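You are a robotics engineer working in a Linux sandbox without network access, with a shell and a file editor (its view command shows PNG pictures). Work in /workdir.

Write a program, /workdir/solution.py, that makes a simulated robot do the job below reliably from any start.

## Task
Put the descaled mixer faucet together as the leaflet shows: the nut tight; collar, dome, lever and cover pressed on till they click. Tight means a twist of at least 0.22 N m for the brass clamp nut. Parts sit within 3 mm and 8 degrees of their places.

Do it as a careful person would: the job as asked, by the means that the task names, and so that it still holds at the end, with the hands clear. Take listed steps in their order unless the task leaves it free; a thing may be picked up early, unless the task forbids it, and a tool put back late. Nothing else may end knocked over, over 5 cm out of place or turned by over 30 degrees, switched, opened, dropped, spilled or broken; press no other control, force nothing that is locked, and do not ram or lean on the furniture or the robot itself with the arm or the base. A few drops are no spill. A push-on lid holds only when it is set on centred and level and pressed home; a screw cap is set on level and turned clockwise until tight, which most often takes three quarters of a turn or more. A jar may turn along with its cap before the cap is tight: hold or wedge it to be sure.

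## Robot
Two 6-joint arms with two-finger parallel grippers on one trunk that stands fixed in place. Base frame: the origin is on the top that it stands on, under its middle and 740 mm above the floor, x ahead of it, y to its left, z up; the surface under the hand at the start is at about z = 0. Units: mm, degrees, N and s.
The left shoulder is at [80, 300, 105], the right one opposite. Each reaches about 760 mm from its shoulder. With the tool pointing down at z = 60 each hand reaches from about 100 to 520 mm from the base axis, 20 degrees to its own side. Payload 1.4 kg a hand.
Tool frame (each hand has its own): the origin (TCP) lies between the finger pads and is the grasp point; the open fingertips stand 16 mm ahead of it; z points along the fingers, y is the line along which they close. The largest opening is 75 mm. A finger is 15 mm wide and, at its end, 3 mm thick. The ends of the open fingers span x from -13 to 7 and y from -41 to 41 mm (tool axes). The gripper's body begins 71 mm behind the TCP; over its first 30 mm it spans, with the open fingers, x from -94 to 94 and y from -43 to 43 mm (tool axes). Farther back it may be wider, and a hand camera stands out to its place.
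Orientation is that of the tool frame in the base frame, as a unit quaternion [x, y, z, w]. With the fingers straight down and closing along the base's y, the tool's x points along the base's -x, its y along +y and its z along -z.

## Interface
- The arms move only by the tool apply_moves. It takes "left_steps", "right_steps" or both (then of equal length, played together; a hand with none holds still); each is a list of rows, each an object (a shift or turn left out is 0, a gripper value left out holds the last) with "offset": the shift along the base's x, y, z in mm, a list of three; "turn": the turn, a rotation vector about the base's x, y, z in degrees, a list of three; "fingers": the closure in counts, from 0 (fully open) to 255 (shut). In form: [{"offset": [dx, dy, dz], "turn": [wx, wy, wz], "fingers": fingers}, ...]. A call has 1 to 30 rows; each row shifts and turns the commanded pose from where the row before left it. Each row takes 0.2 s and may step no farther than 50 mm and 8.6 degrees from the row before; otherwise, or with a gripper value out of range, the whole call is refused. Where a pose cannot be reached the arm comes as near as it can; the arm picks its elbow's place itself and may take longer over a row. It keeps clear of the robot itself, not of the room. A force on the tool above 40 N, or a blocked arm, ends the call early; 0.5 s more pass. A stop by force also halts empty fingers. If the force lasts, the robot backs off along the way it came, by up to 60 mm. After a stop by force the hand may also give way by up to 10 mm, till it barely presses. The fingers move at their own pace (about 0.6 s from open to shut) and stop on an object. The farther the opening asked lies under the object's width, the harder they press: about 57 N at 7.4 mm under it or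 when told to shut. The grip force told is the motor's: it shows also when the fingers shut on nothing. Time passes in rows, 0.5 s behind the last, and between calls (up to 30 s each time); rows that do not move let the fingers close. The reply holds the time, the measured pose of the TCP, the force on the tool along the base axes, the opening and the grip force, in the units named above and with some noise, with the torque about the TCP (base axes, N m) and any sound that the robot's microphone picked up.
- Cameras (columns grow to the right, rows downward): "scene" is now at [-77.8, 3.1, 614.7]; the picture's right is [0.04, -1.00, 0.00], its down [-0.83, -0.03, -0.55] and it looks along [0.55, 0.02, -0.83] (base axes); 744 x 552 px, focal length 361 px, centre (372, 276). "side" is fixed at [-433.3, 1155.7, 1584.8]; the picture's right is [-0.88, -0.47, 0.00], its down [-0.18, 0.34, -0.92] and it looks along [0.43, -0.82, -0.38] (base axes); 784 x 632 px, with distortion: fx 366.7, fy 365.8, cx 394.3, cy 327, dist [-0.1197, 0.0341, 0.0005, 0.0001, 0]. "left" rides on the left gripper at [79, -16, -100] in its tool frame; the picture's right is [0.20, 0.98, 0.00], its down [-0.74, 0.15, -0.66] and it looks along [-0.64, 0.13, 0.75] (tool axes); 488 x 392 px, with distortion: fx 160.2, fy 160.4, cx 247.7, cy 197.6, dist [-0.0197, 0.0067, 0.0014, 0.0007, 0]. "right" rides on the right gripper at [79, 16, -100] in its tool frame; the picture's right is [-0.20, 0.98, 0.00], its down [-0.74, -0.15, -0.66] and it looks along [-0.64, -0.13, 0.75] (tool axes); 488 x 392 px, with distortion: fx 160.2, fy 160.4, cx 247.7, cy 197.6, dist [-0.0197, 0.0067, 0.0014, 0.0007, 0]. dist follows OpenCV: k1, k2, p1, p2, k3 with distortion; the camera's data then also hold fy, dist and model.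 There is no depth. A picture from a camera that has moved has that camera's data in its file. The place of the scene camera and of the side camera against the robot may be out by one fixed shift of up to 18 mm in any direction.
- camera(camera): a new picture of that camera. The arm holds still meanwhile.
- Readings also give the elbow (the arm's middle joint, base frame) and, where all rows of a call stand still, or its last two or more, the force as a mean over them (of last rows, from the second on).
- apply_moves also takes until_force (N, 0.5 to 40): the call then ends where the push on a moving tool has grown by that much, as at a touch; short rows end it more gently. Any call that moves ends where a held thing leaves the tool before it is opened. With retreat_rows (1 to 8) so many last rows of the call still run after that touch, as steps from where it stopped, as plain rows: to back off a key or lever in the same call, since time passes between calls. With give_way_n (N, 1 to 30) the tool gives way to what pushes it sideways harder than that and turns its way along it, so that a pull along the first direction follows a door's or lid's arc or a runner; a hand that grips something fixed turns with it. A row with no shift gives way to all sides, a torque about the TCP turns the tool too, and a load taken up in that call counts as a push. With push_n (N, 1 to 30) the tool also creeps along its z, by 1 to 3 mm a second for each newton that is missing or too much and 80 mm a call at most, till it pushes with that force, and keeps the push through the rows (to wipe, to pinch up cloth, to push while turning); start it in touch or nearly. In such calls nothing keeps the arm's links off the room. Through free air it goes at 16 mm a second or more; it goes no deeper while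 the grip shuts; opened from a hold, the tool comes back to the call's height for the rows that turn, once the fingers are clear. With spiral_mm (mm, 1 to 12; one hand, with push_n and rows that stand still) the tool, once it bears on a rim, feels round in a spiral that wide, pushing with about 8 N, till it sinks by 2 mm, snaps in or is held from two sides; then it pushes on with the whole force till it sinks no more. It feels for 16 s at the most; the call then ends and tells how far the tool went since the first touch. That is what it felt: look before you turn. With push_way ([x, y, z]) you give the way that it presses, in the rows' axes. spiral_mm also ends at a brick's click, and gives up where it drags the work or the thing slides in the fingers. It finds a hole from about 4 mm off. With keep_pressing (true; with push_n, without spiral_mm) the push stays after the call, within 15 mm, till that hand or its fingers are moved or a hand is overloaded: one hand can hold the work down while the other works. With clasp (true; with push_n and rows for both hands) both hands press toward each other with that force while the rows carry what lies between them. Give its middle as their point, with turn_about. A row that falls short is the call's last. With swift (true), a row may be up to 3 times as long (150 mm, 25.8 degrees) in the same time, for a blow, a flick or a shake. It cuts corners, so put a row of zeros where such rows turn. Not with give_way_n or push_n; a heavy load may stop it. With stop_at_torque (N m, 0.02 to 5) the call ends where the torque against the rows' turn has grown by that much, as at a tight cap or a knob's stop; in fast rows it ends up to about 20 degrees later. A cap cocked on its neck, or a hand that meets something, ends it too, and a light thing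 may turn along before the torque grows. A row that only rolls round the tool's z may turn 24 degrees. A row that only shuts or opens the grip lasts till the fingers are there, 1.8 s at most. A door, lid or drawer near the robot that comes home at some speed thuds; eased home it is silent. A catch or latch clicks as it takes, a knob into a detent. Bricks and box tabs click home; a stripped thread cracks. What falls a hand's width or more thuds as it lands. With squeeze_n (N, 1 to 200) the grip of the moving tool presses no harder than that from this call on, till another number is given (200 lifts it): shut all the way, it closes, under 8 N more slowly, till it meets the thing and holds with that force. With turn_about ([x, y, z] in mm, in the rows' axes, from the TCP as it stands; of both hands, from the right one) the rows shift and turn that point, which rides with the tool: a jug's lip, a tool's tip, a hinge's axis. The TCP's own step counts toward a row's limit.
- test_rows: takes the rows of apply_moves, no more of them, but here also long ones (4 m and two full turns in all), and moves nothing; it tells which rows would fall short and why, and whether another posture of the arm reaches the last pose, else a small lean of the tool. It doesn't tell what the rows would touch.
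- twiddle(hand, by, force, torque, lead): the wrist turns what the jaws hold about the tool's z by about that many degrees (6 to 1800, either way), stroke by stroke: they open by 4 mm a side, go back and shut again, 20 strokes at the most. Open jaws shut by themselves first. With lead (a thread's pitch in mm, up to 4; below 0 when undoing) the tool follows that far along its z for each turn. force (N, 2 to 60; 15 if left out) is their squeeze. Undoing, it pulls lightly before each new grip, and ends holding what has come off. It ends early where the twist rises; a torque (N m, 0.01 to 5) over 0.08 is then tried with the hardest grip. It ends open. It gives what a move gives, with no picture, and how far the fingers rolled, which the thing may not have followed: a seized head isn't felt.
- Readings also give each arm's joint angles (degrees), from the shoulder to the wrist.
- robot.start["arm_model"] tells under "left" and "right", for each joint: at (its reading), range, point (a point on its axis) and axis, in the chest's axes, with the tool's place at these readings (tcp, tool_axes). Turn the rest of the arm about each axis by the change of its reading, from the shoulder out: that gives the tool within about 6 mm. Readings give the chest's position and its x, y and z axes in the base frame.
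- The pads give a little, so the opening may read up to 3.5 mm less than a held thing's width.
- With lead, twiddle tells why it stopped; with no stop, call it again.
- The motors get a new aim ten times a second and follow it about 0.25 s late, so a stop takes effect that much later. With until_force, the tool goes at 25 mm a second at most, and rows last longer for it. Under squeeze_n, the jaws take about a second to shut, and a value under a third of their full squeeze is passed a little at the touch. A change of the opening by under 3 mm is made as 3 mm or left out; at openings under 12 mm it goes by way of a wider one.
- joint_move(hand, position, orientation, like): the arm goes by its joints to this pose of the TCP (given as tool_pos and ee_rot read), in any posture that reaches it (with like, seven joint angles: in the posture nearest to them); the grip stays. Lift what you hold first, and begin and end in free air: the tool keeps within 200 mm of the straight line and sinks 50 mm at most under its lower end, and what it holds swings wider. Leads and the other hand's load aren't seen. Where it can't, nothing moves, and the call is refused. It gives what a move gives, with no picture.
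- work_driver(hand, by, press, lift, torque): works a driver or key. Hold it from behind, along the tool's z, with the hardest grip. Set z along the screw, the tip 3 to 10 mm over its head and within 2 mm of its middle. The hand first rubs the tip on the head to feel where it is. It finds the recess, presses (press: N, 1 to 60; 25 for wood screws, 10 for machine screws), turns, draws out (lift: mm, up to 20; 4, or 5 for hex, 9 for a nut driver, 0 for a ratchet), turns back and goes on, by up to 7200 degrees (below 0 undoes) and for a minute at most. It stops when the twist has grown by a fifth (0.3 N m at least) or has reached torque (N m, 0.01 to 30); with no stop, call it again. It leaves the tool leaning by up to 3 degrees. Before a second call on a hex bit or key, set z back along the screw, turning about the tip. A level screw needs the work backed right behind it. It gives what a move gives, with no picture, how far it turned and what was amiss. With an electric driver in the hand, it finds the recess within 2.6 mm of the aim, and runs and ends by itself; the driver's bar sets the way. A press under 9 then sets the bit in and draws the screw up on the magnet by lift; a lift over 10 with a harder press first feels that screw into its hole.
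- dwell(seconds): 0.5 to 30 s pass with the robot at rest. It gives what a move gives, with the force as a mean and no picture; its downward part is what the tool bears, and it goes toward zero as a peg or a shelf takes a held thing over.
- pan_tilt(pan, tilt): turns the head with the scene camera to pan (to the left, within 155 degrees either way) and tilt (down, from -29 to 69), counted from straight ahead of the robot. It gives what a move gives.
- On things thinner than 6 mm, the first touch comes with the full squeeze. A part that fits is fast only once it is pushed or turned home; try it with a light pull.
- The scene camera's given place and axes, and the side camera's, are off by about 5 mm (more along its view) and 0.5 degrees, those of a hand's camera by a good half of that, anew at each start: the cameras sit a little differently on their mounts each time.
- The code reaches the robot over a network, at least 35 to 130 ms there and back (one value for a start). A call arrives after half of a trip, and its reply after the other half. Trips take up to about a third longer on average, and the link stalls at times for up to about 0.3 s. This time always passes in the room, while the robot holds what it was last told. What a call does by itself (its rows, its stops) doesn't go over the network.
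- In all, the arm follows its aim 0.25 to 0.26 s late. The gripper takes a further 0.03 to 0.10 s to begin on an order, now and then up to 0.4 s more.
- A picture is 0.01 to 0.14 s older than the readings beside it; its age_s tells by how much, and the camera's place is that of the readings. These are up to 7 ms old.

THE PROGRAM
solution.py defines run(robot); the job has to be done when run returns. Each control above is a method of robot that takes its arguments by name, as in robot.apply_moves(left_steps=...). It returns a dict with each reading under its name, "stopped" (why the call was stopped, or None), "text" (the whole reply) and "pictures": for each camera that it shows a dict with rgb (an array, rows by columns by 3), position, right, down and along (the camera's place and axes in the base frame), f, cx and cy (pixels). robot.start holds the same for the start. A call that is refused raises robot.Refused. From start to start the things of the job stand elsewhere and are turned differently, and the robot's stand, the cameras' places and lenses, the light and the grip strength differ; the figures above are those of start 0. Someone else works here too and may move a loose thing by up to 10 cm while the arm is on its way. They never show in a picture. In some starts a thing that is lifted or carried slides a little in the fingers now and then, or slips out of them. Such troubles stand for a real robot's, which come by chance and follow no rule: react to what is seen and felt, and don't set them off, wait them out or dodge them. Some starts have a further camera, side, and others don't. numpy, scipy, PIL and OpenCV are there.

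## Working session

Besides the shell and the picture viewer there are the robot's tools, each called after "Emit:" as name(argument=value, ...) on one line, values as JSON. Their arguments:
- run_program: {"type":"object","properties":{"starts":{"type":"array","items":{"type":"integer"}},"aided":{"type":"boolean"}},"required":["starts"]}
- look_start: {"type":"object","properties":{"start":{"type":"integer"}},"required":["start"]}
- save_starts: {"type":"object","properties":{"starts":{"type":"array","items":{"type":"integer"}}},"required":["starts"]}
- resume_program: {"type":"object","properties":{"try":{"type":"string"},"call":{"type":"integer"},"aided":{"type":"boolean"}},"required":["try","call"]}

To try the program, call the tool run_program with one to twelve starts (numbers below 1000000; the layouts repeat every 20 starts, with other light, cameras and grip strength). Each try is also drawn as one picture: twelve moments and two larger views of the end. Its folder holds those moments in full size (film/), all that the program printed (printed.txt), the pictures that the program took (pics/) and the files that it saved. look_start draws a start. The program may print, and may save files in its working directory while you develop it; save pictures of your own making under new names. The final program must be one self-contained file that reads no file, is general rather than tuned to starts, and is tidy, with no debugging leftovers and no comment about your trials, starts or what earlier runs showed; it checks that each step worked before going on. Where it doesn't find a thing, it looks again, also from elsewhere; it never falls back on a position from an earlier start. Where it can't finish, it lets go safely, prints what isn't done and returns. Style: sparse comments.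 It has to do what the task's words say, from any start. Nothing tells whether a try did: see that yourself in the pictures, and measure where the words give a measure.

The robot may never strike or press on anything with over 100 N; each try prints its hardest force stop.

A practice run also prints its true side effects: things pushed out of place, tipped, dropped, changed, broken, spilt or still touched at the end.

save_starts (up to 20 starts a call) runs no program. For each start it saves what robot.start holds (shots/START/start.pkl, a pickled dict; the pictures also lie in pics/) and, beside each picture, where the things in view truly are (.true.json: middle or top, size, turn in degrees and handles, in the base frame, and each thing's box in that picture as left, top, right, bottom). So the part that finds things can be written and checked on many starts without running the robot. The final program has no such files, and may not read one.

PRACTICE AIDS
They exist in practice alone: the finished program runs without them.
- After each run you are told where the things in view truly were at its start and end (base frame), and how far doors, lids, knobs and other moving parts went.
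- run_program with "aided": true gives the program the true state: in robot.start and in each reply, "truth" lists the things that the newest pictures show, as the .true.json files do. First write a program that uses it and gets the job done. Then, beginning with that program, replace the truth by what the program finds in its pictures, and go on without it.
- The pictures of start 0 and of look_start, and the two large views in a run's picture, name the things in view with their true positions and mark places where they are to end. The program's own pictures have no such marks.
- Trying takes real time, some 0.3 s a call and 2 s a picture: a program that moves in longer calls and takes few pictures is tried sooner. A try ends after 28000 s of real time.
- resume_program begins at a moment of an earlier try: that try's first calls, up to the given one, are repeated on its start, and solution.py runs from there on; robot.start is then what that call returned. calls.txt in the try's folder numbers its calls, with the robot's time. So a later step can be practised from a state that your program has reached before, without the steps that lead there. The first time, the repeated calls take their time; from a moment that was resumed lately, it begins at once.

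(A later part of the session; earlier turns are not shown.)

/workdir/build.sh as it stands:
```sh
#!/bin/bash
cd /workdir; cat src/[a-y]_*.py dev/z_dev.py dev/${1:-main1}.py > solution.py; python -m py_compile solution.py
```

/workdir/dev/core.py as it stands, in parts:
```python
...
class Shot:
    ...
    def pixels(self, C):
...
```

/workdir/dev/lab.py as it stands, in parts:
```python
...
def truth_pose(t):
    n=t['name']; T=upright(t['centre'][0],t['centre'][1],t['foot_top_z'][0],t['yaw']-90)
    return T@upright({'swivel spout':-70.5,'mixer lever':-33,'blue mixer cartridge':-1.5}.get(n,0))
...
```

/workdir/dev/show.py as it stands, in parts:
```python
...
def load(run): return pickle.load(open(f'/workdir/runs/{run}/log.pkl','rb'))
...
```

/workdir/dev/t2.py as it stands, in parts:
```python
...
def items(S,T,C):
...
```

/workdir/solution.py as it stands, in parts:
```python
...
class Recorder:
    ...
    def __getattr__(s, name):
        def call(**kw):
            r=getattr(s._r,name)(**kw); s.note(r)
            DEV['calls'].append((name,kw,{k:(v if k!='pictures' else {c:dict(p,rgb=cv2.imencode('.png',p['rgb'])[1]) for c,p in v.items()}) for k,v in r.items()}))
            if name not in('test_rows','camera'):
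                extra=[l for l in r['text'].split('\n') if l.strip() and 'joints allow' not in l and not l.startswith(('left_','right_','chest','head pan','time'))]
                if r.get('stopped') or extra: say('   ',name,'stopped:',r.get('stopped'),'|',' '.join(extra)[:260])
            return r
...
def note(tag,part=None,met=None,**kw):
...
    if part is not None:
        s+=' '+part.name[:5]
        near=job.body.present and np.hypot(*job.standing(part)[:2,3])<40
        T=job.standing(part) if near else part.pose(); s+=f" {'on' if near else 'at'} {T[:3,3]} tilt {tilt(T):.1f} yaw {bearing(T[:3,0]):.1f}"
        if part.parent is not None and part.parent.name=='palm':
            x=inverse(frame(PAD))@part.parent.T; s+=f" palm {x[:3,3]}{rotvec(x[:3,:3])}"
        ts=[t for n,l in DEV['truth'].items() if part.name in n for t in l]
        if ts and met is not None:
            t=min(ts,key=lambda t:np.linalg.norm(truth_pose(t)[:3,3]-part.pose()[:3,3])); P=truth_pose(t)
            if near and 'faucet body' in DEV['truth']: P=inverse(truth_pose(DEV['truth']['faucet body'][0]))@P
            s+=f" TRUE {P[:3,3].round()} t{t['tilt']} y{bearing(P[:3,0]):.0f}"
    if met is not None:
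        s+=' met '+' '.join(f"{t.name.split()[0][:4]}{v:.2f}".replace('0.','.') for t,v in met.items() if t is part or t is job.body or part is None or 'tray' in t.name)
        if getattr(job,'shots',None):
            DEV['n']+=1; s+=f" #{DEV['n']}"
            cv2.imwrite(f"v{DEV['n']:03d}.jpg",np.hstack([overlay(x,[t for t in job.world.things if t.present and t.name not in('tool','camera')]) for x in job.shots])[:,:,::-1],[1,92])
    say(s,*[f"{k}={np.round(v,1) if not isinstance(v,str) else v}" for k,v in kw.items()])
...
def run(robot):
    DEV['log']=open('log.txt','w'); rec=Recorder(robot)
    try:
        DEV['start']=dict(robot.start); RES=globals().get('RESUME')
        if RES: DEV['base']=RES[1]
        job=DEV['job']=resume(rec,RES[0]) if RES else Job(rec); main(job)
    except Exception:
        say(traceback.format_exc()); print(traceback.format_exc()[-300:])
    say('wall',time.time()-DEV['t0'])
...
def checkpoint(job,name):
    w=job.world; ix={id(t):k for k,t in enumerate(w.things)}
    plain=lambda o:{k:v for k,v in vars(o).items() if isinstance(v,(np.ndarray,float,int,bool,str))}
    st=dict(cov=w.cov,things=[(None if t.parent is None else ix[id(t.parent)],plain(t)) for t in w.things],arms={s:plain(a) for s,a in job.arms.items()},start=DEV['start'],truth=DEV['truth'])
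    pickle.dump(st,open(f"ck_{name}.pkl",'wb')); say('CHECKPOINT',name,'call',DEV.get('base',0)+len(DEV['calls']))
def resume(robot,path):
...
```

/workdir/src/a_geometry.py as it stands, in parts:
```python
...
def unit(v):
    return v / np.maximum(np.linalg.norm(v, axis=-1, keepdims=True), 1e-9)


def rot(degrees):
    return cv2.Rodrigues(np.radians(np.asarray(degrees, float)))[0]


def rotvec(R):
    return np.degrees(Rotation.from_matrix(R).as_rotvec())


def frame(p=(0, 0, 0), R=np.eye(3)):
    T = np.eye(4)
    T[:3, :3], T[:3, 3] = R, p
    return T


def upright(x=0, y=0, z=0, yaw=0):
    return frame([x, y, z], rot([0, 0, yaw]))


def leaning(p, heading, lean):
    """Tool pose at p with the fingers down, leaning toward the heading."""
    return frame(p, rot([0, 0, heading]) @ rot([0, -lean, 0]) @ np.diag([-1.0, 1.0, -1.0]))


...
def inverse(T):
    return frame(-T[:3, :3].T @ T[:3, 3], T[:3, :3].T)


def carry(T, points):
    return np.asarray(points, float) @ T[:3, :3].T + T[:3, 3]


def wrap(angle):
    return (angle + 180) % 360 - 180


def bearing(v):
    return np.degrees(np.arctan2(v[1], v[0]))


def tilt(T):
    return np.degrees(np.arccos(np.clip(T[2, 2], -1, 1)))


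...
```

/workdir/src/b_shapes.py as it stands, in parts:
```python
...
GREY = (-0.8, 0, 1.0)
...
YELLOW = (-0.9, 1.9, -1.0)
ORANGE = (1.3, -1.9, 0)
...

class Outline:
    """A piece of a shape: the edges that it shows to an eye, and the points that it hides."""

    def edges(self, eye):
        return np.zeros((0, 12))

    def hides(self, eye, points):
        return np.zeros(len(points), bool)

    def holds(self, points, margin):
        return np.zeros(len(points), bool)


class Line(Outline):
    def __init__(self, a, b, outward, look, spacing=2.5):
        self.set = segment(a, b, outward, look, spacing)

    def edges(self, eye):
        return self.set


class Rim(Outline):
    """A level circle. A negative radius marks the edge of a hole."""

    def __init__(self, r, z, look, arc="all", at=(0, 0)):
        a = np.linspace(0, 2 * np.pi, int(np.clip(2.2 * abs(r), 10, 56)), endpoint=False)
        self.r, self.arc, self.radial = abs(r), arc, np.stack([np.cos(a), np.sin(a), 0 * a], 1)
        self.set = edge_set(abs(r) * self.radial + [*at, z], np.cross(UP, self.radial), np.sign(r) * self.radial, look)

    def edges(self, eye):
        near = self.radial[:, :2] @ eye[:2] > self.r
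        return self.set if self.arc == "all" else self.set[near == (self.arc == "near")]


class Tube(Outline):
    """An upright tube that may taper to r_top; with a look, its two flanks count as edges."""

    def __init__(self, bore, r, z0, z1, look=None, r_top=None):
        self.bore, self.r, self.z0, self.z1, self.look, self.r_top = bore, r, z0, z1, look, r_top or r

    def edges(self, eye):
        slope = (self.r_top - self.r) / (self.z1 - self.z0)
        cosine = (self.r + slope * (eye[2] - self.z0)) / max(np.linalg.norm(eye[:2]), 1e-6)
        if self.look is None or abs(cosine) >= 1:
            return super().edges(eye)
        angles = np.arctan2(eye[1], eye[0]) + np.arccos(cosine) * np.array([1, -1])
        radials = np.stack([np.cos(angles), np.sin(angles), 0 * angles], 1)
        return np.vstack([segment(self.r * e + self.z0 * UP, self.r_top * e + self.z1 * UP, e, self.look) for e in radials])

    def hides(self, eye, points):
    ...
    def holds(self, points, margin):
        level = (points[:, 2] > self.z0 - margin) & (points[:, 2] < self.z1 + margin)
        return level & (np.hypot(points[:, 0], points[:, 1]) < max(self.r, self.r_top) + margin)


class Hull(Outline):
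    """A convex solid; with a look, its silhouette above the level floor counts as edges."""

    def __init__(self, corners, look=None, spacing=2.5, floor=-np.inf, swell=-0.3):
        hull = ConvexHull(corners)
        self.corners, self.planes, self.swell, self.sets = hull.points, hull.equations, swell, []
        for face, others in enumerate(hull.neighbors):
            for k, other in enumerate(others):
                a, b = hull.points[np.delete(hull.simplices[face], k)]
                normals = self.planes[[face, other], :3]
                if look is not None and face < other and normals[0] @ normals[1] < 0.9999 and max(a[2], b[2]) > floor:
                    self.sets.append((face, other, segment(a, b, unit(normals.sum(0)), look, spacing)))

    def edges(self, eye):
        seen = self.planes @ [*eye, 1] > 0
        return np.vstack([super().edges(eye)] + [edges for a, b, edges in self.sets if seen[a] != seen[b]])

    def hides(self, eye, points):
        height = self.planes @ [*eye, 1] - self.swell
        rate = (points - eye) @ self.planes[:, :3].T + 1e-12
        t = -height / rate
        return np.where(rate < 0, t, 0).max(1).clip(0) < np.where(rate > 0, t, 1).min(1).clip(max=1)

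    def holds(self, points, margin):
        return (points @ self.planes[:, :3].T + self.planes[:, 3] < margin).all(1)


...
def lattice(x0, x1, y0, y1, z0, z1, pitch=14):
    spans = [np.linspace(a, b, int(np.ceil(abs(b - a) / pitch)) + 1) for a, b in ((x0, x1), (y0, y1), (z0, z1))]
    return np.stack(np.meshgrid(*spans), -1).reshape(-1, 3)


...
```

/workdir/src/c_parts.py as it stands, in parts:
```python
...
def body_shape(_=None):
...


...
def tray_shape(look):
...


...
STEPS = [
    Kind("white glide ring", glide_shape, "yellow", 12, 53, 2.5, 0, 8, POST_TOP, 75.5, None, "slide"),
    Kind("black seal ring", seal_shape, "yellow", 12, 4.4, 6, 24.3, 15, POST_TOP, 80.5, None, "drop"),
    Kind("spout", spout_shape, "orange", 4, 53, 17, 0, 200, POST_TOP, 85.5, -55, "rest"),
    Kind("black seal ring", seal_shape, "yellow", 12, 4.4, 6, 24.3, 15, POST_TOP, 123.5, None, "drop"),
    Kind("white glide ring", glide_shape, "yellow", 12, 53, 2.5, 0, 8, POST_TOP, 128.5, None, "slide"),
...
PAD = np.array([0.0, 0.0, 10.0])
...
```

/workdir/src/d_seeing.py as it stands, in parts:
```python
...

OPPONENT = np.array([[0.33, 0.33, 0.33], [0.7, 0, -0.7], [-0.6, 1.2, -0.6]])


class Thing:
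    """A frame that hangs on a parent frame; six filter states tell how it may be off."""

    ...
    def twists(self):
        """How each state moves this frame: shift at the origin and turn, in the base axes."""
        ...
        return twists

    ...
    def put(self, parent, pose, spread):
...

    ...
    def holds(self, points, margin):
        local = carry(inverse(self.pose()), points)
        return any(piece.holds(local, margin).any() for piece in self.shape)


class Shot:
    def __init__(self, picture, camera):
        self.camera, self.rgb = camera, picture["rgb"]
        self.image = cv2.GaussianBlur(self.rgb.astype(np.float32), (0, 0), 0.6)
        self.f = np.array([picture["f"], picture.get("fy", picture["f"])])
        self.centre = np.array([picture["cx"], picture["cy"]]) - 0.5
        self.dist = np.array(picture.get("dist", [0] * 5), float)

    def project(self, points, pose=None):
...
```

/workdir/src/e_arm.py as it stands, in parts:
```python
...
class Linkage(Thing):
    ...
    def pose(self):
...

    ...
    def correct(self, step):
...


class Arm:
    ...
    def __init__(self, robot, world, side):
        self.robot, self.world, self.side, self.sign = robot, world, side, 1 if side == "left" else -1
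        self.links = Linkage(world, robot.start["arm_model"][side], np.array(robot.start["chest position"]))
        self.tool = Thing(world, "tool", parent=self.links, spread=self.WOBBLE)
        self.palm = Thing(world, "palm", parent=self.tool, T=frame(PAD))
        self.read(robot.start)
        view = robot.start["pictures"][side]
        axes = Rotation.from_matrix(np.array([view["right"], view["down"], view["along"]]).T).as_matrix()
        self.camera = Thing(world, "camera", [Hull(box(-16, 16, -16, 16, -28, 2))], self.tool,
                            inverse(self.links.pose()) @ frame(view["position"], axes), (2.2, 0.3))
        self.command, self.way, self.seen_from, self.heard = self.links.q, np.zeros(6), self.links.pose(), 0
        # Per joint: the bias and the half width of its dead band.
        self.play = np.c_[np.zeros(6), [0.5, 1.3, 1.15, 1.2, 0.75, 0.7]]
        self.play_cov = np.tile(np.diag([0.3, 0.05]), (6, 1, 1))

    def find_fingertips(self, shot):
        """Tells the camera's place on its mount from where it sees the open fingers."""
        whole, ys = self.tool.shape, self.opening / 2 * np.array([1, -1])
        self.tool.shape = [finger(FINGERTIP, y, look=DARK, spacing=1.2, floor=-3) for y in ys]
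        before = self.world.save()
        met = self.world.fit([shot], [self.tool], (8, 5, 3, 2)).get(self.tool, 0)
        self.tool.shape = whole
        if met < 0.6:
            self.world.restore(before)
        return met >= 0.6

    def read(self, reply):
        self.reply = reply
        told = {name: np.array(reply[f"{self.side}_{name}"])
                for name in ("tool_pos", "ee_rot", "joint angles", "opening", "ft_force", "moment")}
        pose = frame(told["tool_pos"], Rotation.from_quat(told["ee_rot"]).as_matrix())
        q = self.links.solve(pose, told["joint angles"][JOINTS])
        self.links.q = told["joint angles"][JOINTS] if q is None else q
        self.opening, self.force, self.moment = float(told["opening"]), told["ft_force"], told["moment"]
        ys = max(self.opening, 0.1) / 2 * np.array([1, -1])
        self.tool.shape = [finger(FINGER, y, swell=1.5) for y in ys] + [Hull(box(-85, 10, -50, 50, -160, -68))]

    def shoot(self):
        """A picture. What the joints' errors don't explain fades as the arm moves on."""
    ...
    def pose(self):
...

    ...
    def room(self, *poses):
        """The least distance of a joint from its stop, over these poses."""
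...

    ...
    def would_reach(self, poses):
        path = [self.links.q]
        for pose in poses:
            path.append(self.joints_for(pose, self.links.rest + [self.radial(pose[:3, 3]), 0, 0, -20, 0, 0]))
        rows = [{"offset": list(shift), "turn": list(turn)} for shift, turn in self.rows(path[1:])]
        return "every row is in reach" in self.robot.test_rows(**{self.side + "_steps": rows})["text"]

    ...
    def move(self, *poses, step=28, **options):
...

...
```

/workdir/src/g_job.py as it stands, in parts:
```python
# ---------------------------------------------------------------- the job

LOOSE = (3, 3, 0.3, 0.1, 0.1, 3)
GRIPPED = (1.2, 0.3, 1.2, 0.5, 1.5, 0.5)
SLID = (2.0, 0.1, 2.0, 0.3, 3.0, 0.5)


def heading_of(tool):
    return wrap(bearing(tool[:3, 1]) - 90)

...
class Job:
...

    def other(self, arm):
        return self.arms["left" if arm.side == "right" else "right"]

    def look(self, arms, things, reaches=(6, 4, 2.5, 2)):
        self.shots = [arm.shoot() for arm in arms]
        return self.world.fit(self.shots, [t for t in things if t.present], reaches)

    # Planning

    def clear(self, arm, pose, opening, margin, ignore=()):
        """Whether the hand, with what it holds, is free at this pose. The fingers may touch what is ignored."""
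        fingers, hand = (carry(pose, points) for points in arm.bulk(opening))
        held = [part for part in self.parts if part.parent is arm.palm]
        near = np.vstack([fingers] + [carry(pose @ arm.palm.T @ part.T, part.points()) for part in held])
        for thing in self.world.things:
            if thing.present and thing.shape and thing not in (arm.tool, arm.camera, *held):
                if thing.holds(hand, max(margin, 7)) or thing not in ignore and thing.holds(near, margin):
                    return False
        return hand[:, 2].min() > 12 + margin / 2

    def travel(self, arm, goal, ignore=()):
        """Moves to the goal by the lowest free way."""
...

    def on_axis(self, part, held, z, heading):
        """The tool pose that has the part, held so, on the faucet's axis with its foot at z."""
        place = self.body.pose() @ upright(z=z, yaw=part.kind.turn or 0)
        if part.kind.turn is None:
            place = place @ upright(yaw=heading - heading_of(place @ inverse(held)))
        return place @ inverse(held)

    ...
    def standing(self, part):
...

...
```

```bash
cd /workdir && python - <<'E'
p='src/d_seeing.py'; s=open(p).read()
a=s.index('class Shot:')
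s=s[:a].replace('''OPPONENT = np.array([[0.33, 0.33, 0.33], [0.7, 0, -0.7], [-0.6, 1.2, -0.6]])
''','''OPPONENT = np.array([[0.33, 0.33, 0.33], [0.7, 0, -0.7], [-0.6, 1.2, -0.6]])
# How far beside an outline its edges are sought in each round, in pixels.
FINE = (6, 4, 2.5, 2)
COARSE = (24, 12, 6, 3, 2)
''')+'''def strength(fall, look):
    """How clearly a fall of colour across an edge suits the edge's look."""
    return np.where(look.any(-1), (fall * look).sum(-1), np.linalg.norm(fall @ OPPONENT.T, axis=-1))


def belief(g):
    g = np.maximum(g, 0) ** 2
    return g / (g + 0.08 ** 2)


class Shot:
    def __init__(self, picture, camera):
        self.camera, self.rgb, self.blurred = camera, picture["rgb"], {}
        self.f = np.array([picture["f"], picture.get("fy", picture["f"])])
        self.centre = np.array([picture["cx"], picture["cy"]]) - 0.5
        self.dist = np.array(picture.get("dist", [0] * 5), float)

    def project(self, points, camera):
        C = carry(inverse(camera), points)
        depth = np.maximum(C[..., 2], 1e-3)
        a, b = C[..., 0] / depth, C[..., 1] / depth
        k1, k2, p1, p2 = self.dist[:4]
        r2 = np.minimum(a * a + b * b, 6.0)
        radial = 1 + r2 * (k1 + k2 * r2)
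        u = a * radial + 2 * p1 * a * b + p2 * (r2 + 2 * a * a)
        v = b * radial + 2 * p2 * a * b + p1 * (r2 + 2 * b * b)
        return np.stack([u, v], -1) * self.f + self.centre

    def shows(self, uv, margin=3):
        return ((uv > margin) & (uv < np.array(self.rgb.shape[1::-1]) - 1 - margin)).all(-1)

    def sample(self, uv, scale):
        if scale not in self.blurred:
            self.blurred[scale] = cv2.GaussianBlur(self.rgb.astype(np.float32), (0, 0), 0.6 * scale)
        where = np.clip(uv, -9, 9999).astype(np.float32)
        return cv2.remap(self.blurred[scale], where, None, cv2.INTER_LINEAR, borderMode=cv2.BORDER_REPLICATE)

    def trace(self, shape, T, camera, blockers, margin=3):
        """The visible edges of a shape at T: points, pixels, outward normals in the picture, looks."""
        edges = edges_of(shape, carry(inverse(T), camera[:3, 3]))
        points = carry(T, edges[:, :3])
        keep = self.shows(self.project(points, camera), margin)
        for pieces, back in blockers:
            eye, local = carry(back, camera[:3, 3]), carry(back, points)
            for piece in pieces:
                if piece.solid and keep.any():
                    keep[keep] = ~piece.hides(eye, local[keep])
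        edges, points = edges[keep], points[keep]
        uv = self.project(points, camera)
        along, outward = (self.project(points + 0.3 * edges[:, k:k + 3] @ T[:3, :3].T, camera) - uv for k in (3, 6))
        normal = unit(along)[:, ::-1] * [1, -1]
        return points, uv, normal * np.where((outward * normal).sum(1) < 0, -1, 1)[:, None], edges[:, 9:]

    def steps(self, uv, normal, look, reach):
        """The three strongest colour steps along each normal: offsets and weights."""
        scale = max(1, reach / 6)
        s = np.arange(-reach / scale - 1.5, reach / scale + 1.6, 0.5)
        tangent = normal[:, ::-1] * [1, -1]
        line = uv[:, None] + scale * s[:, None] * normal[:, None]
        colours = sum(self.sample(line + k * scale * tangent[:, None], scale) for k in (-1.2, 0, 1.2)) / 3
        g = strength((colours[:, :-3] - colours[:, 3:]) / (colours.mean((1, 2), keepdims=True) + 25), look[:, None])
        before, at, after = g[:, :-2], g[:, 1:-1], g[:, 2:]
        peak = np.where((at > before) & (at >= after) & (at > 0), at, 0)
        offset = scale * (s[2:-3] + 0.25 + 0.25 * (before - after) / np.minimum(before - 2 * at + after, -1e-6))
        best = np.argsort(-peak, axis=1)[:, :3]
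        peak = np.take_along_axis(peak, best, 1)
        return np.where(peak > 0, np.take_along_axis(offset, best, 1), 0), belief(peak)

    def scan(self, shape, T, camera, shifts, scale):
        """The best score of a shape's outline over these shifts from T, and the pose that has it."""
        points, _, normal, look = self.trace(shape, T, camera, [(shape, inverse(T))], -60)
        if len(points) < 12:
            return -1, T
        uv = self.project(points + shifts[:, None], camera)
        inner, outer = (self.sample(uv + k * scale * normal, scale) for k in (-0.8, 0.8))
        met = belief(0.7 * strength((inner - outer) / ((inner + outer).mean(-1, keepdims=True) / 2 + 25), look))
        scores = ((met - 0.25) * self.shows(uv)).sum(1) / max(len(points), 40)
        return scores.max(), frame(shifts[scores.argmax()]) @ T

    def search(self, shape, centre, span, pitch, yaws=(0,)):
        """Likely poses of a shape that stands within the span of the centre, the best first."""
        camera, tile, found = self.camera.pose(), 7 * pitch, []
        shifts, span = lattice(-tile, tile, -tile, tile, 0, 0, pitch), max(span - tile, 0)
        for place in lattice(-span, span, -span, span, 0, 0, 2 * tile) + centre:
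            if self.shows(self.project(place, camera), -40):
                found += [self.scan(shape, upright(*place, yaw), camera, shifts, max(1, pitch / 3)) for yaw in yaws]
        return [pose for score, pose in sorted(found, key=lambda entry: -entry[0]) if score > 0.05]

    def best_turn(self, shape, T):
        camera, shifts = self.camera.pose(), lattice(-2, 2, -2, 2, 0, 0, 2)
        turns = [self.scan(shape, T @ upright(yaw=yaw), camera, shifts, 1) for yaw in range(0, 360, 4)]
        return max(turns, key=lambda entry: entry[0])[1]


class World:
    SURPRISE = 40

    def __init__(self):
        self.things, self.cov = [], np.zeros((0, 0))

    def enrol(self, thing):
        self.things.append(thing)
        self.cov = np.pad(self.cov, (0, 6))
        return slice(len(self.cov) - 6, len(self.cov))

    def save(self):
        return self.cov.copy(), [(thing.parent, thing.T, thing.present) for thing in self.things]

    def restore(self, saved):
        self.cov = saved[0].copy()
        for thing, state in zip(self.things, saved[1]):
            thing.parent, thing.T, thing.present = state

    def blockers(self, shot):
        return [(t.shape, inverse(t.pose())) for t in self.things if t.present and t.shape and t is not shot.camera]

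    def measure(self, shots, things, reach):
        """Per thing in view: how the states move its edges, and where colour steps lie beside them."""
        for shot in shots:
            blockers, camera, sway = self.blockers(shot), shot.camera.pose(), shot.camera.twists()
            for thing in things:
                points, uv, normal, look = shot.trace(thing.shape, thing.pose(), camera, blockers)
                if len(points) >= 6:
                    pull = ((shot.project(points[:, None] + 0.1 * np.eye(3), camera) - uv[:, None]) * normal[:, None]).sum(2) / 0.1
                    rows = np.hstack([pull, np.cross(points, pull)]) @ (thing.twists() - sway)
                    yield (rows, *shot.steps(uv, normal, look, reach))

    def apply(self, step):
        for thing in self.things:
            if step[thing.states].any():
                thing.correct(step[thing.states])

    def fit(self, shots, things, reaches, start=0):
        """Updates the filter, beginning the start's step away from what it expects.

        Gives the share of the outlines that was met, and how unlikely the change was.
        """
        n = len(self.cov)
        moved = np.zeros(n) + start
        self.apply(moved)
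        for reach in reaches:
            found = list(self.measure(shots, things, reach))
            if not found:
                return 0, 0
            owner = np.concatenate([np.full(len(f[0]), k) for k, f in enumerate(found)])
            rows, offsets, weights = map(np.vstack, zip(*found))
            # One more state for each outline takes up how blur swells or shrinks it.
            rows = np.hstack([rows, np.eye(len(found))[owner]])
            prior = np.pad(self.cov, (0, len(found))) + np.diag(np.r_[np.zeros(n), np.full(len(found), 0.25 ** 2)])
            used, past, step = rows.any(0), np.pad(moved, (0, len(found))), np.zeros(len(prior))
            H, P = rows[:, used], prior[np.ix_(used, used)]
            for width in np.geomspace(0.7 * reach, max(0.45, 0.2 * reach), 6):
                share = weights * np.exp(-0.5 * ((offsets - (rows @ step)[:, None]) / width) ** 2)
                share /= (share.sum(1, keepdims=True) + 0.15) * max(width, 1.0) ** 2
                information = H.T @ (H * share.sum(1, keepdims=True))
                gain = np.linalg.inv(np.eye(len(P)) + information @ P)
                pull = gain @ (H.T @ (share * offsets).sum(1) + information @ past[used])
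                step = prior[:, used] @ pull - past
            moved += step[:n]
            self.apply(step[:n])
        cov = (prior - prior[:, used] @ gain @ information @ prior[used])[:n, :n]
        self.cov = (cov + cov.T) / 2
        met = (weights * np.exp(-0.5 * ((offsets - (rows @ step)[:, None]) / 0.7) ** 2)).max(1)
        return met.sum() / max(len(met), 24), pull @ P @ pull

    def match(self, shots, things, floor, reaches=FINE, guesses=(), mover=None, anew=None):
        """Fits from where the things are expected and from each guess at the mover's pose; keeps the best fit.

        With anew, its doubt, the mover may have been moved there. Gives the share met, 0 if that is under the floor.
        """
        before, mover, present = self.save(), mover or things[0], things[0].present
        best = (0, 0, before)
        for guess in ([mover.pose()] if present else []) + list(guesses):
            met, surprise = 0, np.inf
            if present:
                start, shift = np.zeros(len(self.cov)), inverse(mover.pose()) @ guess
                start[mover.states] = np.r_[shift[:3, 3], rotvec(shift[:3, :3])]
                met, surprise = self.fit(shots, things, reaches, start)
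            if surprise > self.SURPRISE and anew is not None:
                self.restore(before)
                mover.put(mover.parent, guess, anew)
                met, surprise = self.fit(shots, things, reaches)[0], self.SURPRISE
            if met >= floor and surprise <= self.SURPRISE and met - surprise / 400 > best[0]:
                best = (met - surprise / 400, met, self.save())
            self.restore(before)
        self.restore(best[2])
        return best[1]

'''
s=s.replace('''    def edges(self, eye):
        return np.vstack([piece.edges(eye) for piece in self.shape] + [np.zeros((0, 12))])

''','')
s=s.replace("return any(piece.holds(local, margin).any() for piece in self.shape)","return any(piece.solid and piece.holds(local, margin).any() for piece in self.shape)")
open(p,'w').write(s)
p='src/b_shapes.py'; s=open(p).read()
a=s.index('class Outline:'); b=s.index('class Line(')
s=s[:a]+'''NO_EDGES = np.zeros((0, 12))


def edges_of(shape, eye):
    """A shape is a list of pieces. Each shows edges to an eye; the solid ones also hide and hold points."""
    return np.vstack([piece.edges(eye) for piece in shape])


'''+s[b:]
s=s.replace('class Line(Outline):\n','class Line:\n    solid = False\n\n')
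s=s.replace('''class Rim(Outline):
    """A level circle. A negative radius marks the edge of a hole."""
''','''class Rim:
    """A level circle. A negative radius marks the edge of a hole."""
    solid = False
''')
s=s.replace('''class Tube(Outline):
    """An upright tube that may taper to r_top; with a look, its two flanks count as edges."""
''','''class Tube:
    """An upright tube that may taper to r_top; with a look, its two flanks count as edges."""
    solid = True
''')
s=s.replace('''class Hull(Outline):
    """A convex solid; with a look, its silhouette above the level floor counts as edges."""
''','''class Hull:
    """A convex solid; with a look, its silhouette above the level floor counts as edges."""
    solid = True
''')
s=s.replace('return super().edges(eye)','return NO_EDGES').replace('[super().edges(eye)]','[NO_EDGES]')
open(p,'w').write(s)
p='src/e_arm.py'; s=open(p).read()
a=s.index('        before = self.world.save()\n'); b=s.index('    def read(self, reply):')
s=s[:a]+'''        met = self.world.match([shot], [self.tool], 0.6, (8, 5, 3, 2))
        self.tool.shape = whole
        return met > 0

'''+s[b:]
open(p,'w').write(s)
E
grep -n "Outline\|\.edges(" src/*.py | head -20; python - <<'E'
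import pickle
L=pickle.load(open('/workdir/runs/006_start0/log.pkl','rb')); print(type(L),len(L)); 
for x in L[:14]: print({k:(type(v).__name__) for k,v in x.items()} if isinstance(x,dict) else [type(y).__name__ for y in x]) if x is L[0] or x is L[1] else None
E
sed -n 1,25p dev/t8.py | cut -c1-220
```

```text
src/b_shapes.py:31:    return np.vstack([piece.edges(eye) for piece in shape])
src/g_job.py:33:        return np.vstack([self.edges(np.array(eye, float))[::4, :3] for eye in eyes] + corners)
<class 'dict'> 2
import sys; sys.argv=sys.argv[:1]
src=open('t7.py').read(); exec(src[:src.index('import sys')])
def pipe(st,r,look):
    a=np.linspace(0,2*np.pi,12,endpoint=False); out=[]
    for (x0,z0),(x1,z1) in zip(st,st[1:]):
        d=unit(np.array([x1-x0,0,z1-z0])); n=np.array([-d[2],0,d[0]]); ring=r*(np.cos(a)[:,None]*n+np.sin(a)[:,None]*[0,1,0])
        out.append(Hull(np.vstack([ring+[x0,0,z0],ring+[x1,0,z1]]),look,4))
    return out
MOD={
'blue mixer cartridge':(dict(r=17.3,f=5,h=38,rn=12,hn=50,s=4.5,top=73,rw=3.5,r0=6,r1=38,rx=20.4),lambda p:[Tube(0,p['r'],0,p['f']),Tube(0,p['r'],p['f'],p['h'],BLUE),Rim(p['r'],p['f'],BLUE,'near'),Rim(p['r'],0,PALE,'near'
'brass clamp nut':(dict(r=24,h=19,b=13.5,top=28),lambda p:[Tube(p['b'],p['r'],0,p['h'],BRONZE),Rim(p['r'],0,BRONZE,'near'),Rim(p['r']-.2,p['h'],BRONZE,'far'),Tube(p['b'],17,p['h'],p['top']),Rim(-p['b'],p['top'],ANY)]),
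'chrome collar':(dict(r=27.3,b=21.7,h=11.8,b0=21.5),lambda p:[Tube(21.5,27.5,0,12,ANY),Rim(p['r'],p['h'],GREY),Rim(-p['b'],p['h'],GREY),Rim(27.5,0,ANY,'near'),Rim(-p['b0'],0,ANY,'far')]),
'chrome dome':(dict(r=27.5,h=21,rt=20,b=17.5,top=34,r2=27.5),lambda p:[Tube(18,p['r'],0,p['h'],ANY),Tube(p['b'],p['r2'],p['h'],p['top'],ANY,p['rt']),Rim(p['rt'],p['top'],ANY,'far'),Rim(-p['b'],p['top'],GREY),Rim(p['r'],p
'swivel spout':(dict(r=26.3,b=21.7,h=37.5,pr=10,x1=45,z0=20,x2=125,z2=56),lambda p:[Tube(21.5,26.5,0,p['h'],ANY),Rim(p['r'],p['h'],GREY),Rim(-p['b'],p['h'],GREY),Rim(26.5,0,ANY,'near')]+pipe([(26,p['z0']),(p['x1'],p['z0'
'mixer lever':(dict(h=22,rt=16,top=26,pr=3.3,w=8,z0=19,z1=25.5,x1=85,dx=25,dy=3.5,dr=2.5),lambda p:[Tube(0,19,0,p['h'],ANY),Tube(0,19,p['h'],p['top'],ANY,p['rt']),Rim(p['rt'],p['top'],ANY),Rim(19,0,ANY,'near'),Rim(19,p['
'grey screw cover':(dict(r=11,h=10,rt=10.7),lambda p:[Tube(0,p['r'],0,p['h'],DARK),Rim(p['rt'],p['h'],DARK,'far'),Rim(p['r'],0,DARK,'near')]),
'black seal ring':(dict(b=21.75,r=26.5,h=5),lambda p:annulus(p['b'],p['r'],p['h'],DARK)),
'white glide ring':(dict(b=21.75,r=26.5,h=5),lambda p:annulus(p['b'],p['r'],p['h'],PALE)),
'faucet body':(dict(sw=4.5,r=20.5,rt=20.3,top=158.7,b=18,zb=158.8,fr=27.9,fz=76.2,hz=99,hr=4.5,slab=52.2),lambda p:[Line((20,s*p['sw'],127),(20,s*p['sw'],157),(0,-s,0),(.6,.4,0)) for s in(1,-1)]+[Hull(box(-70,70,-100,100
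}
def apply(n):
    for t in TH:
        if t.name==n: t.shape=MOD[n][1](MOD[n][0])
for n in MOD: apply(n)
sv=w.save()Traceback (most recent call last):
  File "<stdin>", line 3, in <module>
KeyError: slice(None, 14, None)
```

```bash
cd /workdir && python - <<'E'
p='src/d_seeing.py'; s=open(p).read()
s=s.replace('''        for guess in ([mover.pose()] if present else []) + list(guesses):
''','''        for guess, rounds in [(mover.pose(), FINE)] * present + [(guess, reaches) for guess in guesses]:
''')
s=s.replace("self.fit(shots, things, reaches, start)","self.fit(shots, things, rounds, start)").replace("self.fit(shots, things, reaches)[0]","self.fit(shots, things, rounds)[0]")
s=s.replace("def match(self, shots, things, floor, reaches=FINE, guesses=(), mover=None, anew=None):","def match(self, shots, things, floor, guesses=(), reaches=FINE, mover=None, anew=None):")
open(p,'w').write(s)
p='src/e_arm.py'; s=open(p).read()
s=s.replace("self.world.match([shot], [self.tool], 0.6, (8, 5, 3, 2))","self.world.match([shot], [self.tool], 0.6, [self.pose()], (9, 5, 3, 2))")
open(p,'w').write(s)
p='src/g_job.py'; s=open(p).read()
a=s.index('    # Planning'); b=s.index('    def on_axis(')
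planning=s[a:b].replace('    # Planning\n\n','')
open('src/f_scene.py','w').write('''# ---------------------------------------------------------------- the scene

def heading_of(tool):
    return wrap(bearing(tool[:3, 1]) - 90)


def raised(T, dz):
    return frame([0, 0, dz]) @ T


def blend(A, B, k):
    return frame(A[:3, 3] + k * (B[:3, 3] - A[:3, 3]), rot(k * rotvec(B[:3, :3] @ A[:3, :3].T)) @ A[:3, :3])


class Part(Thing):
    def __init__(self, world, kind):
        super().__init__(world, kind.name, kind.shape(GREY))
        self.kind, self.done = kind, False
        self.gape = kind.width + 14 if kind.aside else min(75, kind.width + 28)
        eyes = np.array([(300.0, 200, 150), (-300, 200, -150), (0, -300, 20)])
        corners = [piece.corners[::3] for piece in self.shape if isinstance(piece, Hull)]
        self.cloud = np.vstack([edges_of(self.shape, eye)[::4, :3] for eye in eyes] + corners)

    def grasp(self, arm, heading, lean):
        return leaning(carry(self.pose(), [0, 0, self.kind.hold]), heading, lean) @ frame([0, arm.sign * self.kind.aside, 0] - PAD)


class Scene:
    """Where everything is: finds things, and moves the hands freely among them."""

    def __init__(self, robot):
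        self.robot, self.world = robot, World()
        self.arms = [Arm(robot, self.world, side) for side in ("right", "left")]
        self.body = Thing(self.world, "faucet body", body_shape())
        self.trays = {name: Thing(self.world, name + " tray", tray_shape(look)) for name, look in (("yellow", YELLOW), ("orange", ORANGE))}
        self.parts = [Part(self.world, kind) for kind in STEPS]
        for thing in [self.body, *self.trays.values(), *self.parts]:
            thing.T, thing.present = upright(yaw=180), False

    def other(self, arm):
        return self.arms[arm is self.arms[0]]

    def faucet(self):
        return [self.body] + [part for part in self.parts if part.done]

'''+planning.replace("part.points()","part.cloud")+'''    def look(self, arm, sought=(), centre=None, span=0):
        """A picture. The faucet and the trays fix the camera's pose, then the sought things are searched for."""
        shot = arm.shoot()
        shot.met = {}
        for thing in [self.body, *self.trays.values()]:
            if thing.present and thing not in sought:
                group = self.faucet() if thing is self.body else [thing]
                shot.met[thing] = self.world.match([shot], group, 0.5, [thing.pose()], COARSE)
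        for thing in sought:
            shot.met[thing] = self.locate(shot, thing, thing.pose()[:3, 3] if centre is None else centre, span)
        return shot

    def locate(self, shot, thing, centre, span):
        yaw = bearing(thing.pose()[:3, 0])
        if not isinstance(thing, Part):
            poses = shot.search(thing.shape, [*centre[:2], 0], span, 12, yaw + np.arange(-90, 90, 10))
            group = self.faucet() if thing is self.body else [thing]
            return self.world.match([shot], group, 0.5, poses[:6], COARSE, anew=(30, 30, 0.1, 0.03, 0.03, 10))
        taken = [part.pose()[:3, 3] for part in self.parts if part.present and part is not thing]
        hub = [piece for piece in thing.shape if isinstance(piece, Tube) or isinstance(piece, Rim) and piece.r > 5]
        poses = shot.search(hub, [*centre[:2], thing.kind.lies], span, 3, [yaw])
        poses = [pose for pose in poses if all(np.linalg.norm(pose[:3, 3] - place) > 25 for place in taken)][:4]
        if thing.kind.turn is not None:
            poses = [shot.best_turn(thing.shape, pose) for pose in poses]
        return self.world.match([shot], [thing], 0.4, poses, anew=(20, 20, 2, 0.2, 0.2, 10))

    def go_and_see(self, arm, point, swings):
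        """Brings the hand's camera over the point. Gives whether it could."""
        for swing in swings:
            for lean in (6, 16, 26, 36):
                heading = arm.radial(point) + swing
                pose = leaning(carry(upright(*point[:2], 0, heading), [-5 - 4.8 * lean, 0, 195]), heading, lean)
                if arm.room(pose) > 3 and self.clear(arm, pose, 75, 12) and arm.would_reach([pose]):
                    self.travel(arm, pose)
                    return True
        return False

    def survey(self):
        for arm in self.arms:
            arm.find_fingertips(Shot(self.robot.start["pictures"][arm.side], arm.camera))
            arm.move(leaning(arm.pose()[:3, 3] + [-20, 0, 60], heading_of(arm.pose()), 14))
        large = [self.body, *self.trays.values()]
        for arm in self.arms:
            self.go_and_see(arm, (320, 270 * arm.sign), (0, -30, 30))
            note("overview", None, [self.look(arm, large, (340, 150 * arm.sign), 330)], joints=arm.links.T)
        for name, tray in self.trays.items():
            centre = tray.pose()[:3, 3]
            arm = self.arms[int(centre[1] > 0)]
            for swings in ((0, 30, -30, 60, -60), (45, 70, 20), (-45, -70, -20)):
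                self.go_and_see(arm, centre, swings)
                shot = self.look(arm, [tray], span=60)
                for part in self.parts:
                    if part.kind.tray == name:
                        shot.met[part] = self.locate(shot, part, centre, 140)
                note("tray", None, [shot], joints=arm.links.T)


''')
c=s.index('    def on_axis(')
s='''# ---------------------------------------------------------------- the job

LOOSE = (3, 3, 0.3, 0.1, 0.1, 3)
GRIPPED = (1.2, 0.3, 1.2, 0.5, 1.5, 0.5)
SLID = (2.0, 0.1, 2.0, 0.3, 3.0, 0.5)


class Job(Scene):
'''+s[c:]
open(p,'w').write(s)
E
cat > dev/z_dev.py <<'E'
# ================= development only
import pickle, time, traceback, os
np.set_printoptions(precision=1, suppress=True, linewidth=220)
DEV = dict(n=0, job=None, log=None, truth={}, calls=[], t0=time.time())
def truth_pose(t):
    n=t['name']; T=upright(t['centre'][0],t['centre'][1],t['foot_top_z'][0],t['yaw']-90)
    return T@upright({'swivel spout':-70.5,'mixer lever':-33,'blue mixer cartridge':-1.5}.get(n,0))
class Recorder:
    def __init__(s, robot): s._r=robot; s.start=robot.start; s.Refused=robot.Refused; s.note(robot.start)
    def note(s, r):
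        if r.get('truth'):
            for n in {t['name'] for t in r['truth']}:
                new=[t for t in r['truth'] if t['name']==n]; old=DEV['truth'].get(n,[])
                if 'ring' in n and len(new)==1 and old: old=sorted(old,key=lambda t:np.linalg.norm(np.subtract(t['centre'],new[0]['centre'])))[-1:]; new+=[t for t in old if t['centre']!=new[0]['centre']]
                DEV['truth'][n]=new
    def __getattr__(s, name):
        def call(**kw):
            r=getattr(s._r,name)(**kw); s.note(r)
            DEV['calls'].append((name,kw,{k:(v if k!='pictures' else {c:dict(p,rgb=cv2.imencode('.png',p['rgb'])[1]) for c,p in v.items() if name=='camera'}) for k,v in r.items()}))
            if name not in('test_rows','camera'):
                extra=[l for l in r['text'].split('\n') if l.strip() and 'joints allow' not in l and not l.startswith(('left_','right_','chest','head pan','time'))]
                if r.get('stopped') or extra: say('   ',name,'stopped:',r.get('stopped'),'|',' '.join(extra)[:260])
            return r
        return call
def say(*a): print(*a,file=DEV['log'],flush=True)
def overlay(shot,things,sc=2):
    w=shot.camera.world; B=w.blockers(shot); im=(255*(shot.rgb/255.)**.8).astype(np.uint8); C=shot.camera.pose()
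    im=cv2.resize(im,None,fx=sc,fy=sc,interpolation=cv2.INTER_CUBIC)
    for t in things:
        for u in np.round((shot.trace(t.shape,t.pose(),C,B)[1]+.5)*sc-.5).astype(int): im[u[1],u[0]]=(255,0,255) if t.parent is None else (0,255,255)
    return im[::-1,::-1]
def true_of(thing):
    ts=[t for n,l in DEV['truth'].items() if thing.name in n for t in l]
    return min(ts,key=lambda t:np.linalg.norm(truth_pose(t)[:3,3]-thing.pose()[:3,3])) if ts else None
def short(n): return {'white glide ring':'WR','black seal ring':'BR','faucet body':'body'}.get(n,n[:4])
def note(tag,part=None,shots=None,**kw):
    job=DEV['job']; s=f"[{DEV.get('base',0)+len(DEV['calls'])}] {tag}"
    if part is not None:
        near=job.body.present and np.hypot(*job.standing(part)[:2,3])<40
        T=job.standing(part) if near else part.pose(); s+=f" {short(part.name)} {'on' if near else 'at'} {T[:3,3]} t{tilt(T):.1f} y{bearing(T[:3,0]):.1f}"
        if part.parent is not None and part.parent.name=='palm' and shots:
            x=inverse(frame(PAD))@part.parent.T; s+=f" palm {x[:3,3].round().astype(int)}{rotvec(x[:3,:3]).round().astype(int)}"
        t=true_of(part)
        if t and shots:
            P=truth_pose(t)
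            if near and 'faucet body' in DEV['truth']: P=inverse(truth_pose(DEV['truth']['faucet body'][0]))@P
            s+=f" TRUE {P[:3,3].round().astype(int)} t{t['tilt']} y{bearing(P[:3,0]):.0f}"
    if shots:
        for x in shots:
            s+=' |'
            for t,v in getattr(x,'met',{}).items():
                if v or t is part or t is job.body: s+=f" {short(t.name)}{v:.2f}".replace('0.','.')
                if part is None and v and true_of(t):
                    P=truth_pose(true_of(t)); d=np.r_[t.pose()[:3,3]-P[:3,3],wrap(bearing(t.pose()[:3,0])-bearing(P[:3,0]))].round().astype(int)
                    s+='('+','.join(map(str,d[:3 if hasattr(t,'kind') and t.kind.turn is None else 4]))+')'
        DEV['n']+=1; s+=f" #{DEV['n']}"
        cv2.imwrite(f"v{DEV['n']:03d}.jpg",np.hstack([overlay(x,[t for t in job.world.things if t.present and t.shape and t.name not in('tool','camera')]) for x in shots])[:,:,::-1],[1,92])
    say(s,*[f"{k}={np.round(v,2 if abs(np.asarray(v)).max()<1 else 1) if not isinstance(v,str) else v}" for k,v in kw.items()])
def checkpoint(job,name):
    w=job.world; ix={id(t):k for k,t in enumerate(w.things)}
    plain=lambda o:{k:v for k,v in vars(o).items() if isinstance(v,(np.ndarray,float,int,bool,str)) and k not in('cloud','gape')}
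    st=dict(cov=w.cov,things=[(None if t.parent is None else ix[id(t.parent)],plain(t)) for t in w.things],arms=[plain(a) for a in job.arms],start=DEV['start'],truth=DEV['truth'])
    pickle.dump(st,open(f"ck_{name}.pkl",'wb')); say('CHECKPOINT',name,'call',DEV.get('base',0)+len(DEV['calls']),'cpu',round(time.process_time()))
def resume(robot,path):
    st=pickle.load(open('/workdir/runs/'+path,'rb')); DEV['start']=robot.start=st['start']; DEV['truth']=st['truth']; job=DEV['job']=Job(robot); w=job.world; w.cov=st['cov']
    for t,(p,d) in zip(w.things,st['things']): vars(t).update(d); t.parent=None if p is None else w.things[p]
    r=robot.dwell(seconds=0.5)
    for a,d in zip(job.arms,st['arms']): vars(a).update(d); a.read(r)
    for p in job.parts:
        if p.parent is not None: p.shape=p.kind.shape()
    return job
def run(robot):
    DEV['log']=open('log.txt','w'); rec=Recorder(robot)
    try:
        DEV['start']=dict(robot.start); RES=globals().get('RESUME')
        if RES: DEV['base']=RES[1]
        job=DEV['job']=resume(rec,RES[0]) if RES else Job(rec); main(job)
    except Exception:
        say(traceback.format_exc()); print(traceback.format_exc()[-150:])
    say('wall',round(time.time()-DEV['t0']),'cpu',round(time.process_time()))
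    pickle.dump((DEV['start'],DEV['calls']),open('calls.pkl','wb'))
E
cat > dev/main3.py <<'E'
def main(job):
    job.survey()
E
cat > dev/replay.py <<'E'
"""replay.py RUN MAIN: runs the current sources open-loop on the recorded replies of a run."""
import sys,glob,os,pickle,cv2,numpy as np
class Replay:
    class Refused(Exception): pass
    def __init__(s,run): s.start,s.calls=pickle.load(open(f'/workdir/runs/{run}/calls.pkl','rb')); s.k=0
    def __getattr__(s,name):
        def call(**kw):
            if name=='test_rows' and s.calls[s.k][0]!=name: return {'text':'every row is in reach'}
            while s.calls[s.k][0]=='test_rows' and name!='test_rows': s.k+=1
            n,_,r=s.calls[s.k]; assert n==name,(s.k,n,name); s.k+=1
            return dict(r,pictures={c:dict(p,rgb=cv2.imdecode(p['rgb'],1)) for c,p in r.get('pictures',{}).items()})
        return call
def load(main=None):
    G={}
    for f in sorted(glob.glob('/workdir/src/[a-y]_*.py'))+['/workdir/dev/z_dev.py']+([f'/workdir/dev/{main}.py'] if main else []): exec(compile(open(f).read(),f,'exec'),G)
    return G
if __name__=='__main__':
    for run in sys.argv[2:]:
        G=load(sys.argv[1]); d=f'/workdir/runs/re_{run}'; os.makedirs(d,exist_ok=True); os.chdir(d); G['run'](Replay(run))
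E
./build.sh main3
```

```text
(no output)
```

Emit:
run_program(starts=[3,5,12], aided=true)

```text
start 3: the program ran to its end; ended at 54 s after 34 calls; force stops 0; side effects: none; picture: runs/012_start3/film.png
truly, at the start (base frame, mm): faucet body middle [302.0, -145.0, 80.0], turned -95.0 degrees; white glide ring middle [400.0, -333.0, 15.0], turned -79.0 degrees; black seal ring middle [428.0, -470.0, 15.0], turned -79.0 degrees; swivel spout middle [320.0, 195.0, 39.0], turned -90.0 degrees; black seal ring middle [317.0, -350.0, 15.0], turned -79.0 degrees; white glide ring middle [344.0, -487.0, 15.0], turned -79.0 degrees; blue mixer cartridge middle [242.0, -443.0, 41.0], turned 11.0 degrees; chrome collar middle [231.0, -367.0, 10.0], turned -79.0 degrees; brass clamp nut middle [260.0, -515.0, 18.0], turned -79.0 degrees; chrome dome middle [401.0, 60.0, 21.0], turned -90.0 degrees; mixer lever middle [258.0, 105.0, 20.0], turned -90.0 degrees; grey screw cover middle [228.0, 42.0, 10.0], turned -90.0 degrees; yellow tray middle [330.0, -419.0, 6.0], turned -79.0 degrees; orange tray middle [313.0, 130.0, 17.0], turned -90.0 degrees; faucet leaflet middle [565.0, 114.0, 133.0], turned -90.0 degrees
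truly, at the end (base frame, mm): faucet body middle [302.0, -145.0, 80.0], turned -95.0 degrees; white glide ring middle [400.0, -333.0, 15.0], turned -79.0 degrees; black seal ring middle [428.0, -470.0, 15.0], turned -79.0 degrees; swivel spout middle [320.0, 195.0, 39.0], turned -90.0 degrees; black seal ring middle [317.0, -350.0, 15.0], turned -79.0 degrees; white glide ring middle [344.0, -487.0, 15.0], turned -79.0 degrees; blue mixer cartridge middle [242.0, -443.0, 41.0], turned 11.0 degrees; chrome collar middle [231.0, -367.0, 10.0], turned -79.0 degrees; brass clamp nut middle [260.0, -515.0, 18.0], turned -79.0 degrees; chrome dome middle [401.0, 60.0, 21.0], turned -90.0 degrees; mixer lever middle [258.0, 105.0, 20.0], turned -90.0 degrees; grey screw cover middle [228.0, 42.0, 10.0], turned -90.0 degrees; orange tray middle [313.0, 130.0, 17.0], turned -90.0 degrees; yellow tray middle [330.0, -419.0, 6.0], turned -79.0 degrees; faucet leaflet middle [565.0, 114.0, 133.0], turned -90.0 degrees

start 5: the program ran to its end; ended at 42 s after 28 calls; force stops 0; side effects: none; picture: runs/012_start5/film.png
truly, at the start (base frame, mm): faucet body middle [301.0, 66.0, 80.0], turned -102.0 degrees; white glide ring middle [364.0, -155.0, 15.0], turned -90.0 degrees; black seal ring middle [363.0, -295.0, 15.0], turned -90.0 degrees; swivel spout middle [272.0, 393.0, 39.0], turned -90.0 degrees; white glide ring middle [278.0, -295.0, 15.0], turned -90.0 degrees; blue mixer cartridge middle [187.0, -231.0, 41.0], turned 0.0 degrees; chrome collar middle [192.0, -155.0, 10.0], turned -90.0 degrees; brass clamp nut middle [190.0, -305.0, 18.0], turned -90.0 degrees; chrome dome middle [352.0, 258.0, 21.0], turned -90.0 degrees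; mixer lever middle [209.0, 303.0, 20.0], turned -90.0 degrees; faucet leaflet middle [531.0, 362.0, 133.0], turned -90.0 degrees; yellow tray middle [279.0, -225.0, 6.0], turned -90.0 degrees; orange tray middle [264.0, 328.0, 17.0], turned -90.0 degrees
truly, at the end (base frame, mm): faucet body middle [301.0, 66.0, 80.0], turned -102.0 degrees; white glide ring middle [364.0, -155.0, 15.0], turned -90.0 degrees; black seal ring middle [363.0, -295.0, 15.0], turned -90.0 degrees; swivel spout middle [272.0, 393.0, 39.0], turned -90.0 degrees; black seal ring middle [279.0, -155.0, 15.0], turned -90.0 degrees; white glide ring middle [278.0, -295.0, 15.0], turned -90.0 degrees; blue mixer cartridge middle [187.0, -231.0, 41.0], turned 0.0 degrees; chrome collar middle [192.0, -155.0, 10.0], turned -90.0 degrees; brass clamp nut middle [190.0, -305.0, 18.0], turned -90.0 degrees; chrome dome middle [352.0, 258.0, 21.0], turned -90.0 degrees; mixer lever middle [209.0, 303.0, 20.0], turned -90.0 degrees; grey screw cover middle [179.0, 240.0, 10.0], turned -90.0 degrees; orange tray middle [264.0, 328.0, 17.0], turned -90.0 degrees; yellow tray middle [279.0, -225.0, 6.0], turned -90.0 degrees; faucet leaflet middle [531.0, 362.0, 133.0], turned -90.0 degrees

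start 12: the program ran to its end; ended at 47 s after 34 calls; force stops 0; side effects: none; picture: runs/012_start12/film.png
truly, at the start (base frame, mm): faucet body middle [354.0, -3.0, 80.0], turned -81.0 degrees; white glide ring middle [414.0, -192.0, 15.0], turned -89.0 degrees; black seal ring middle [417.0, -332.0, 15.0], turned -89.0 degrees; swivel spout middle [320.0, 345.0, 39.0], turned -90.0 degrees; black seal ring middle [329.0, -194.0, 15.0], turned -89.0 degrees; white glide ring middle [332.0, -334.0, 15.0], turned -89.0 degrees; blue mixer cartridge middle [239.0, -272.0, 41.0], turned 1.0 degrees; chrome collar middle [242.0, -195.0, 10.0], turned -89.0 degrees; brass clamp nut middle [245.0, -345.0, 18.0], turned -89.0 degrees; chrome dome middle [401.0, 210.0, 21.0], turned -90.0 degrees; mixer lever middle [258.0, 255.0, 20.0], turned -90.0 degrees; grey screw cover middle [228.0, 192.0, 10.0], turned -90.0 degrees; yellow tray middle [331.0, -264.0, 6.0], turned -89.0 degrees; orange tray middle [313.0, 280.0, 17.0], turned -90.0 degrees; faucet leaflet middle [562.0, 312.0, 133.0], turned -90.0 degrees
truly, at the end (base frame, mm): faucet body middle [354.0, -3.0, 80.0], turned -81.0 degrees; white glide ring middle [414.0, -192.0, 15.0], turned -89.0 degrees; black seal ring middle [417.0, -332.0, 15.0], turned -89.0 degrees; swivel spout middle [320.0, 345.0, 39.0], turned -90.0 degrees; black seal ring middle [329.0, -194.0, 15.0], turned -89.0 degrees; white glide ring middle [332.0, -334.0, 15.0], turned -89.0 degrees; blue mixer cartridge middle [239.0, -272.0, 41.0], turned 1.0 degrees; chrome collar middle [242.0, -195.0, 10.0], turned -89.0 degrees; brass clamp nut middle [245.0, -345.0, 18.0], turned -89.0 degrees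; chrome dome middle [401.0, 210.0, 21.0], turned -90.0 degrees; mixer lever middle [258.0, 255.0, 20.0], turned -90.0 degrees; grey screw cover middle [228.0, 192.0, 10.0], turned -90.0 degrees; orange tray middle [313.0, 280.0, 17.0], turned -90.0 degrees; yellow tray middle [331.0, -264.0, 6.0], turned -89.0 degrees; faucet leaflet middle [562.0, 312.0, 133.0], turned -90.0 degrees
```

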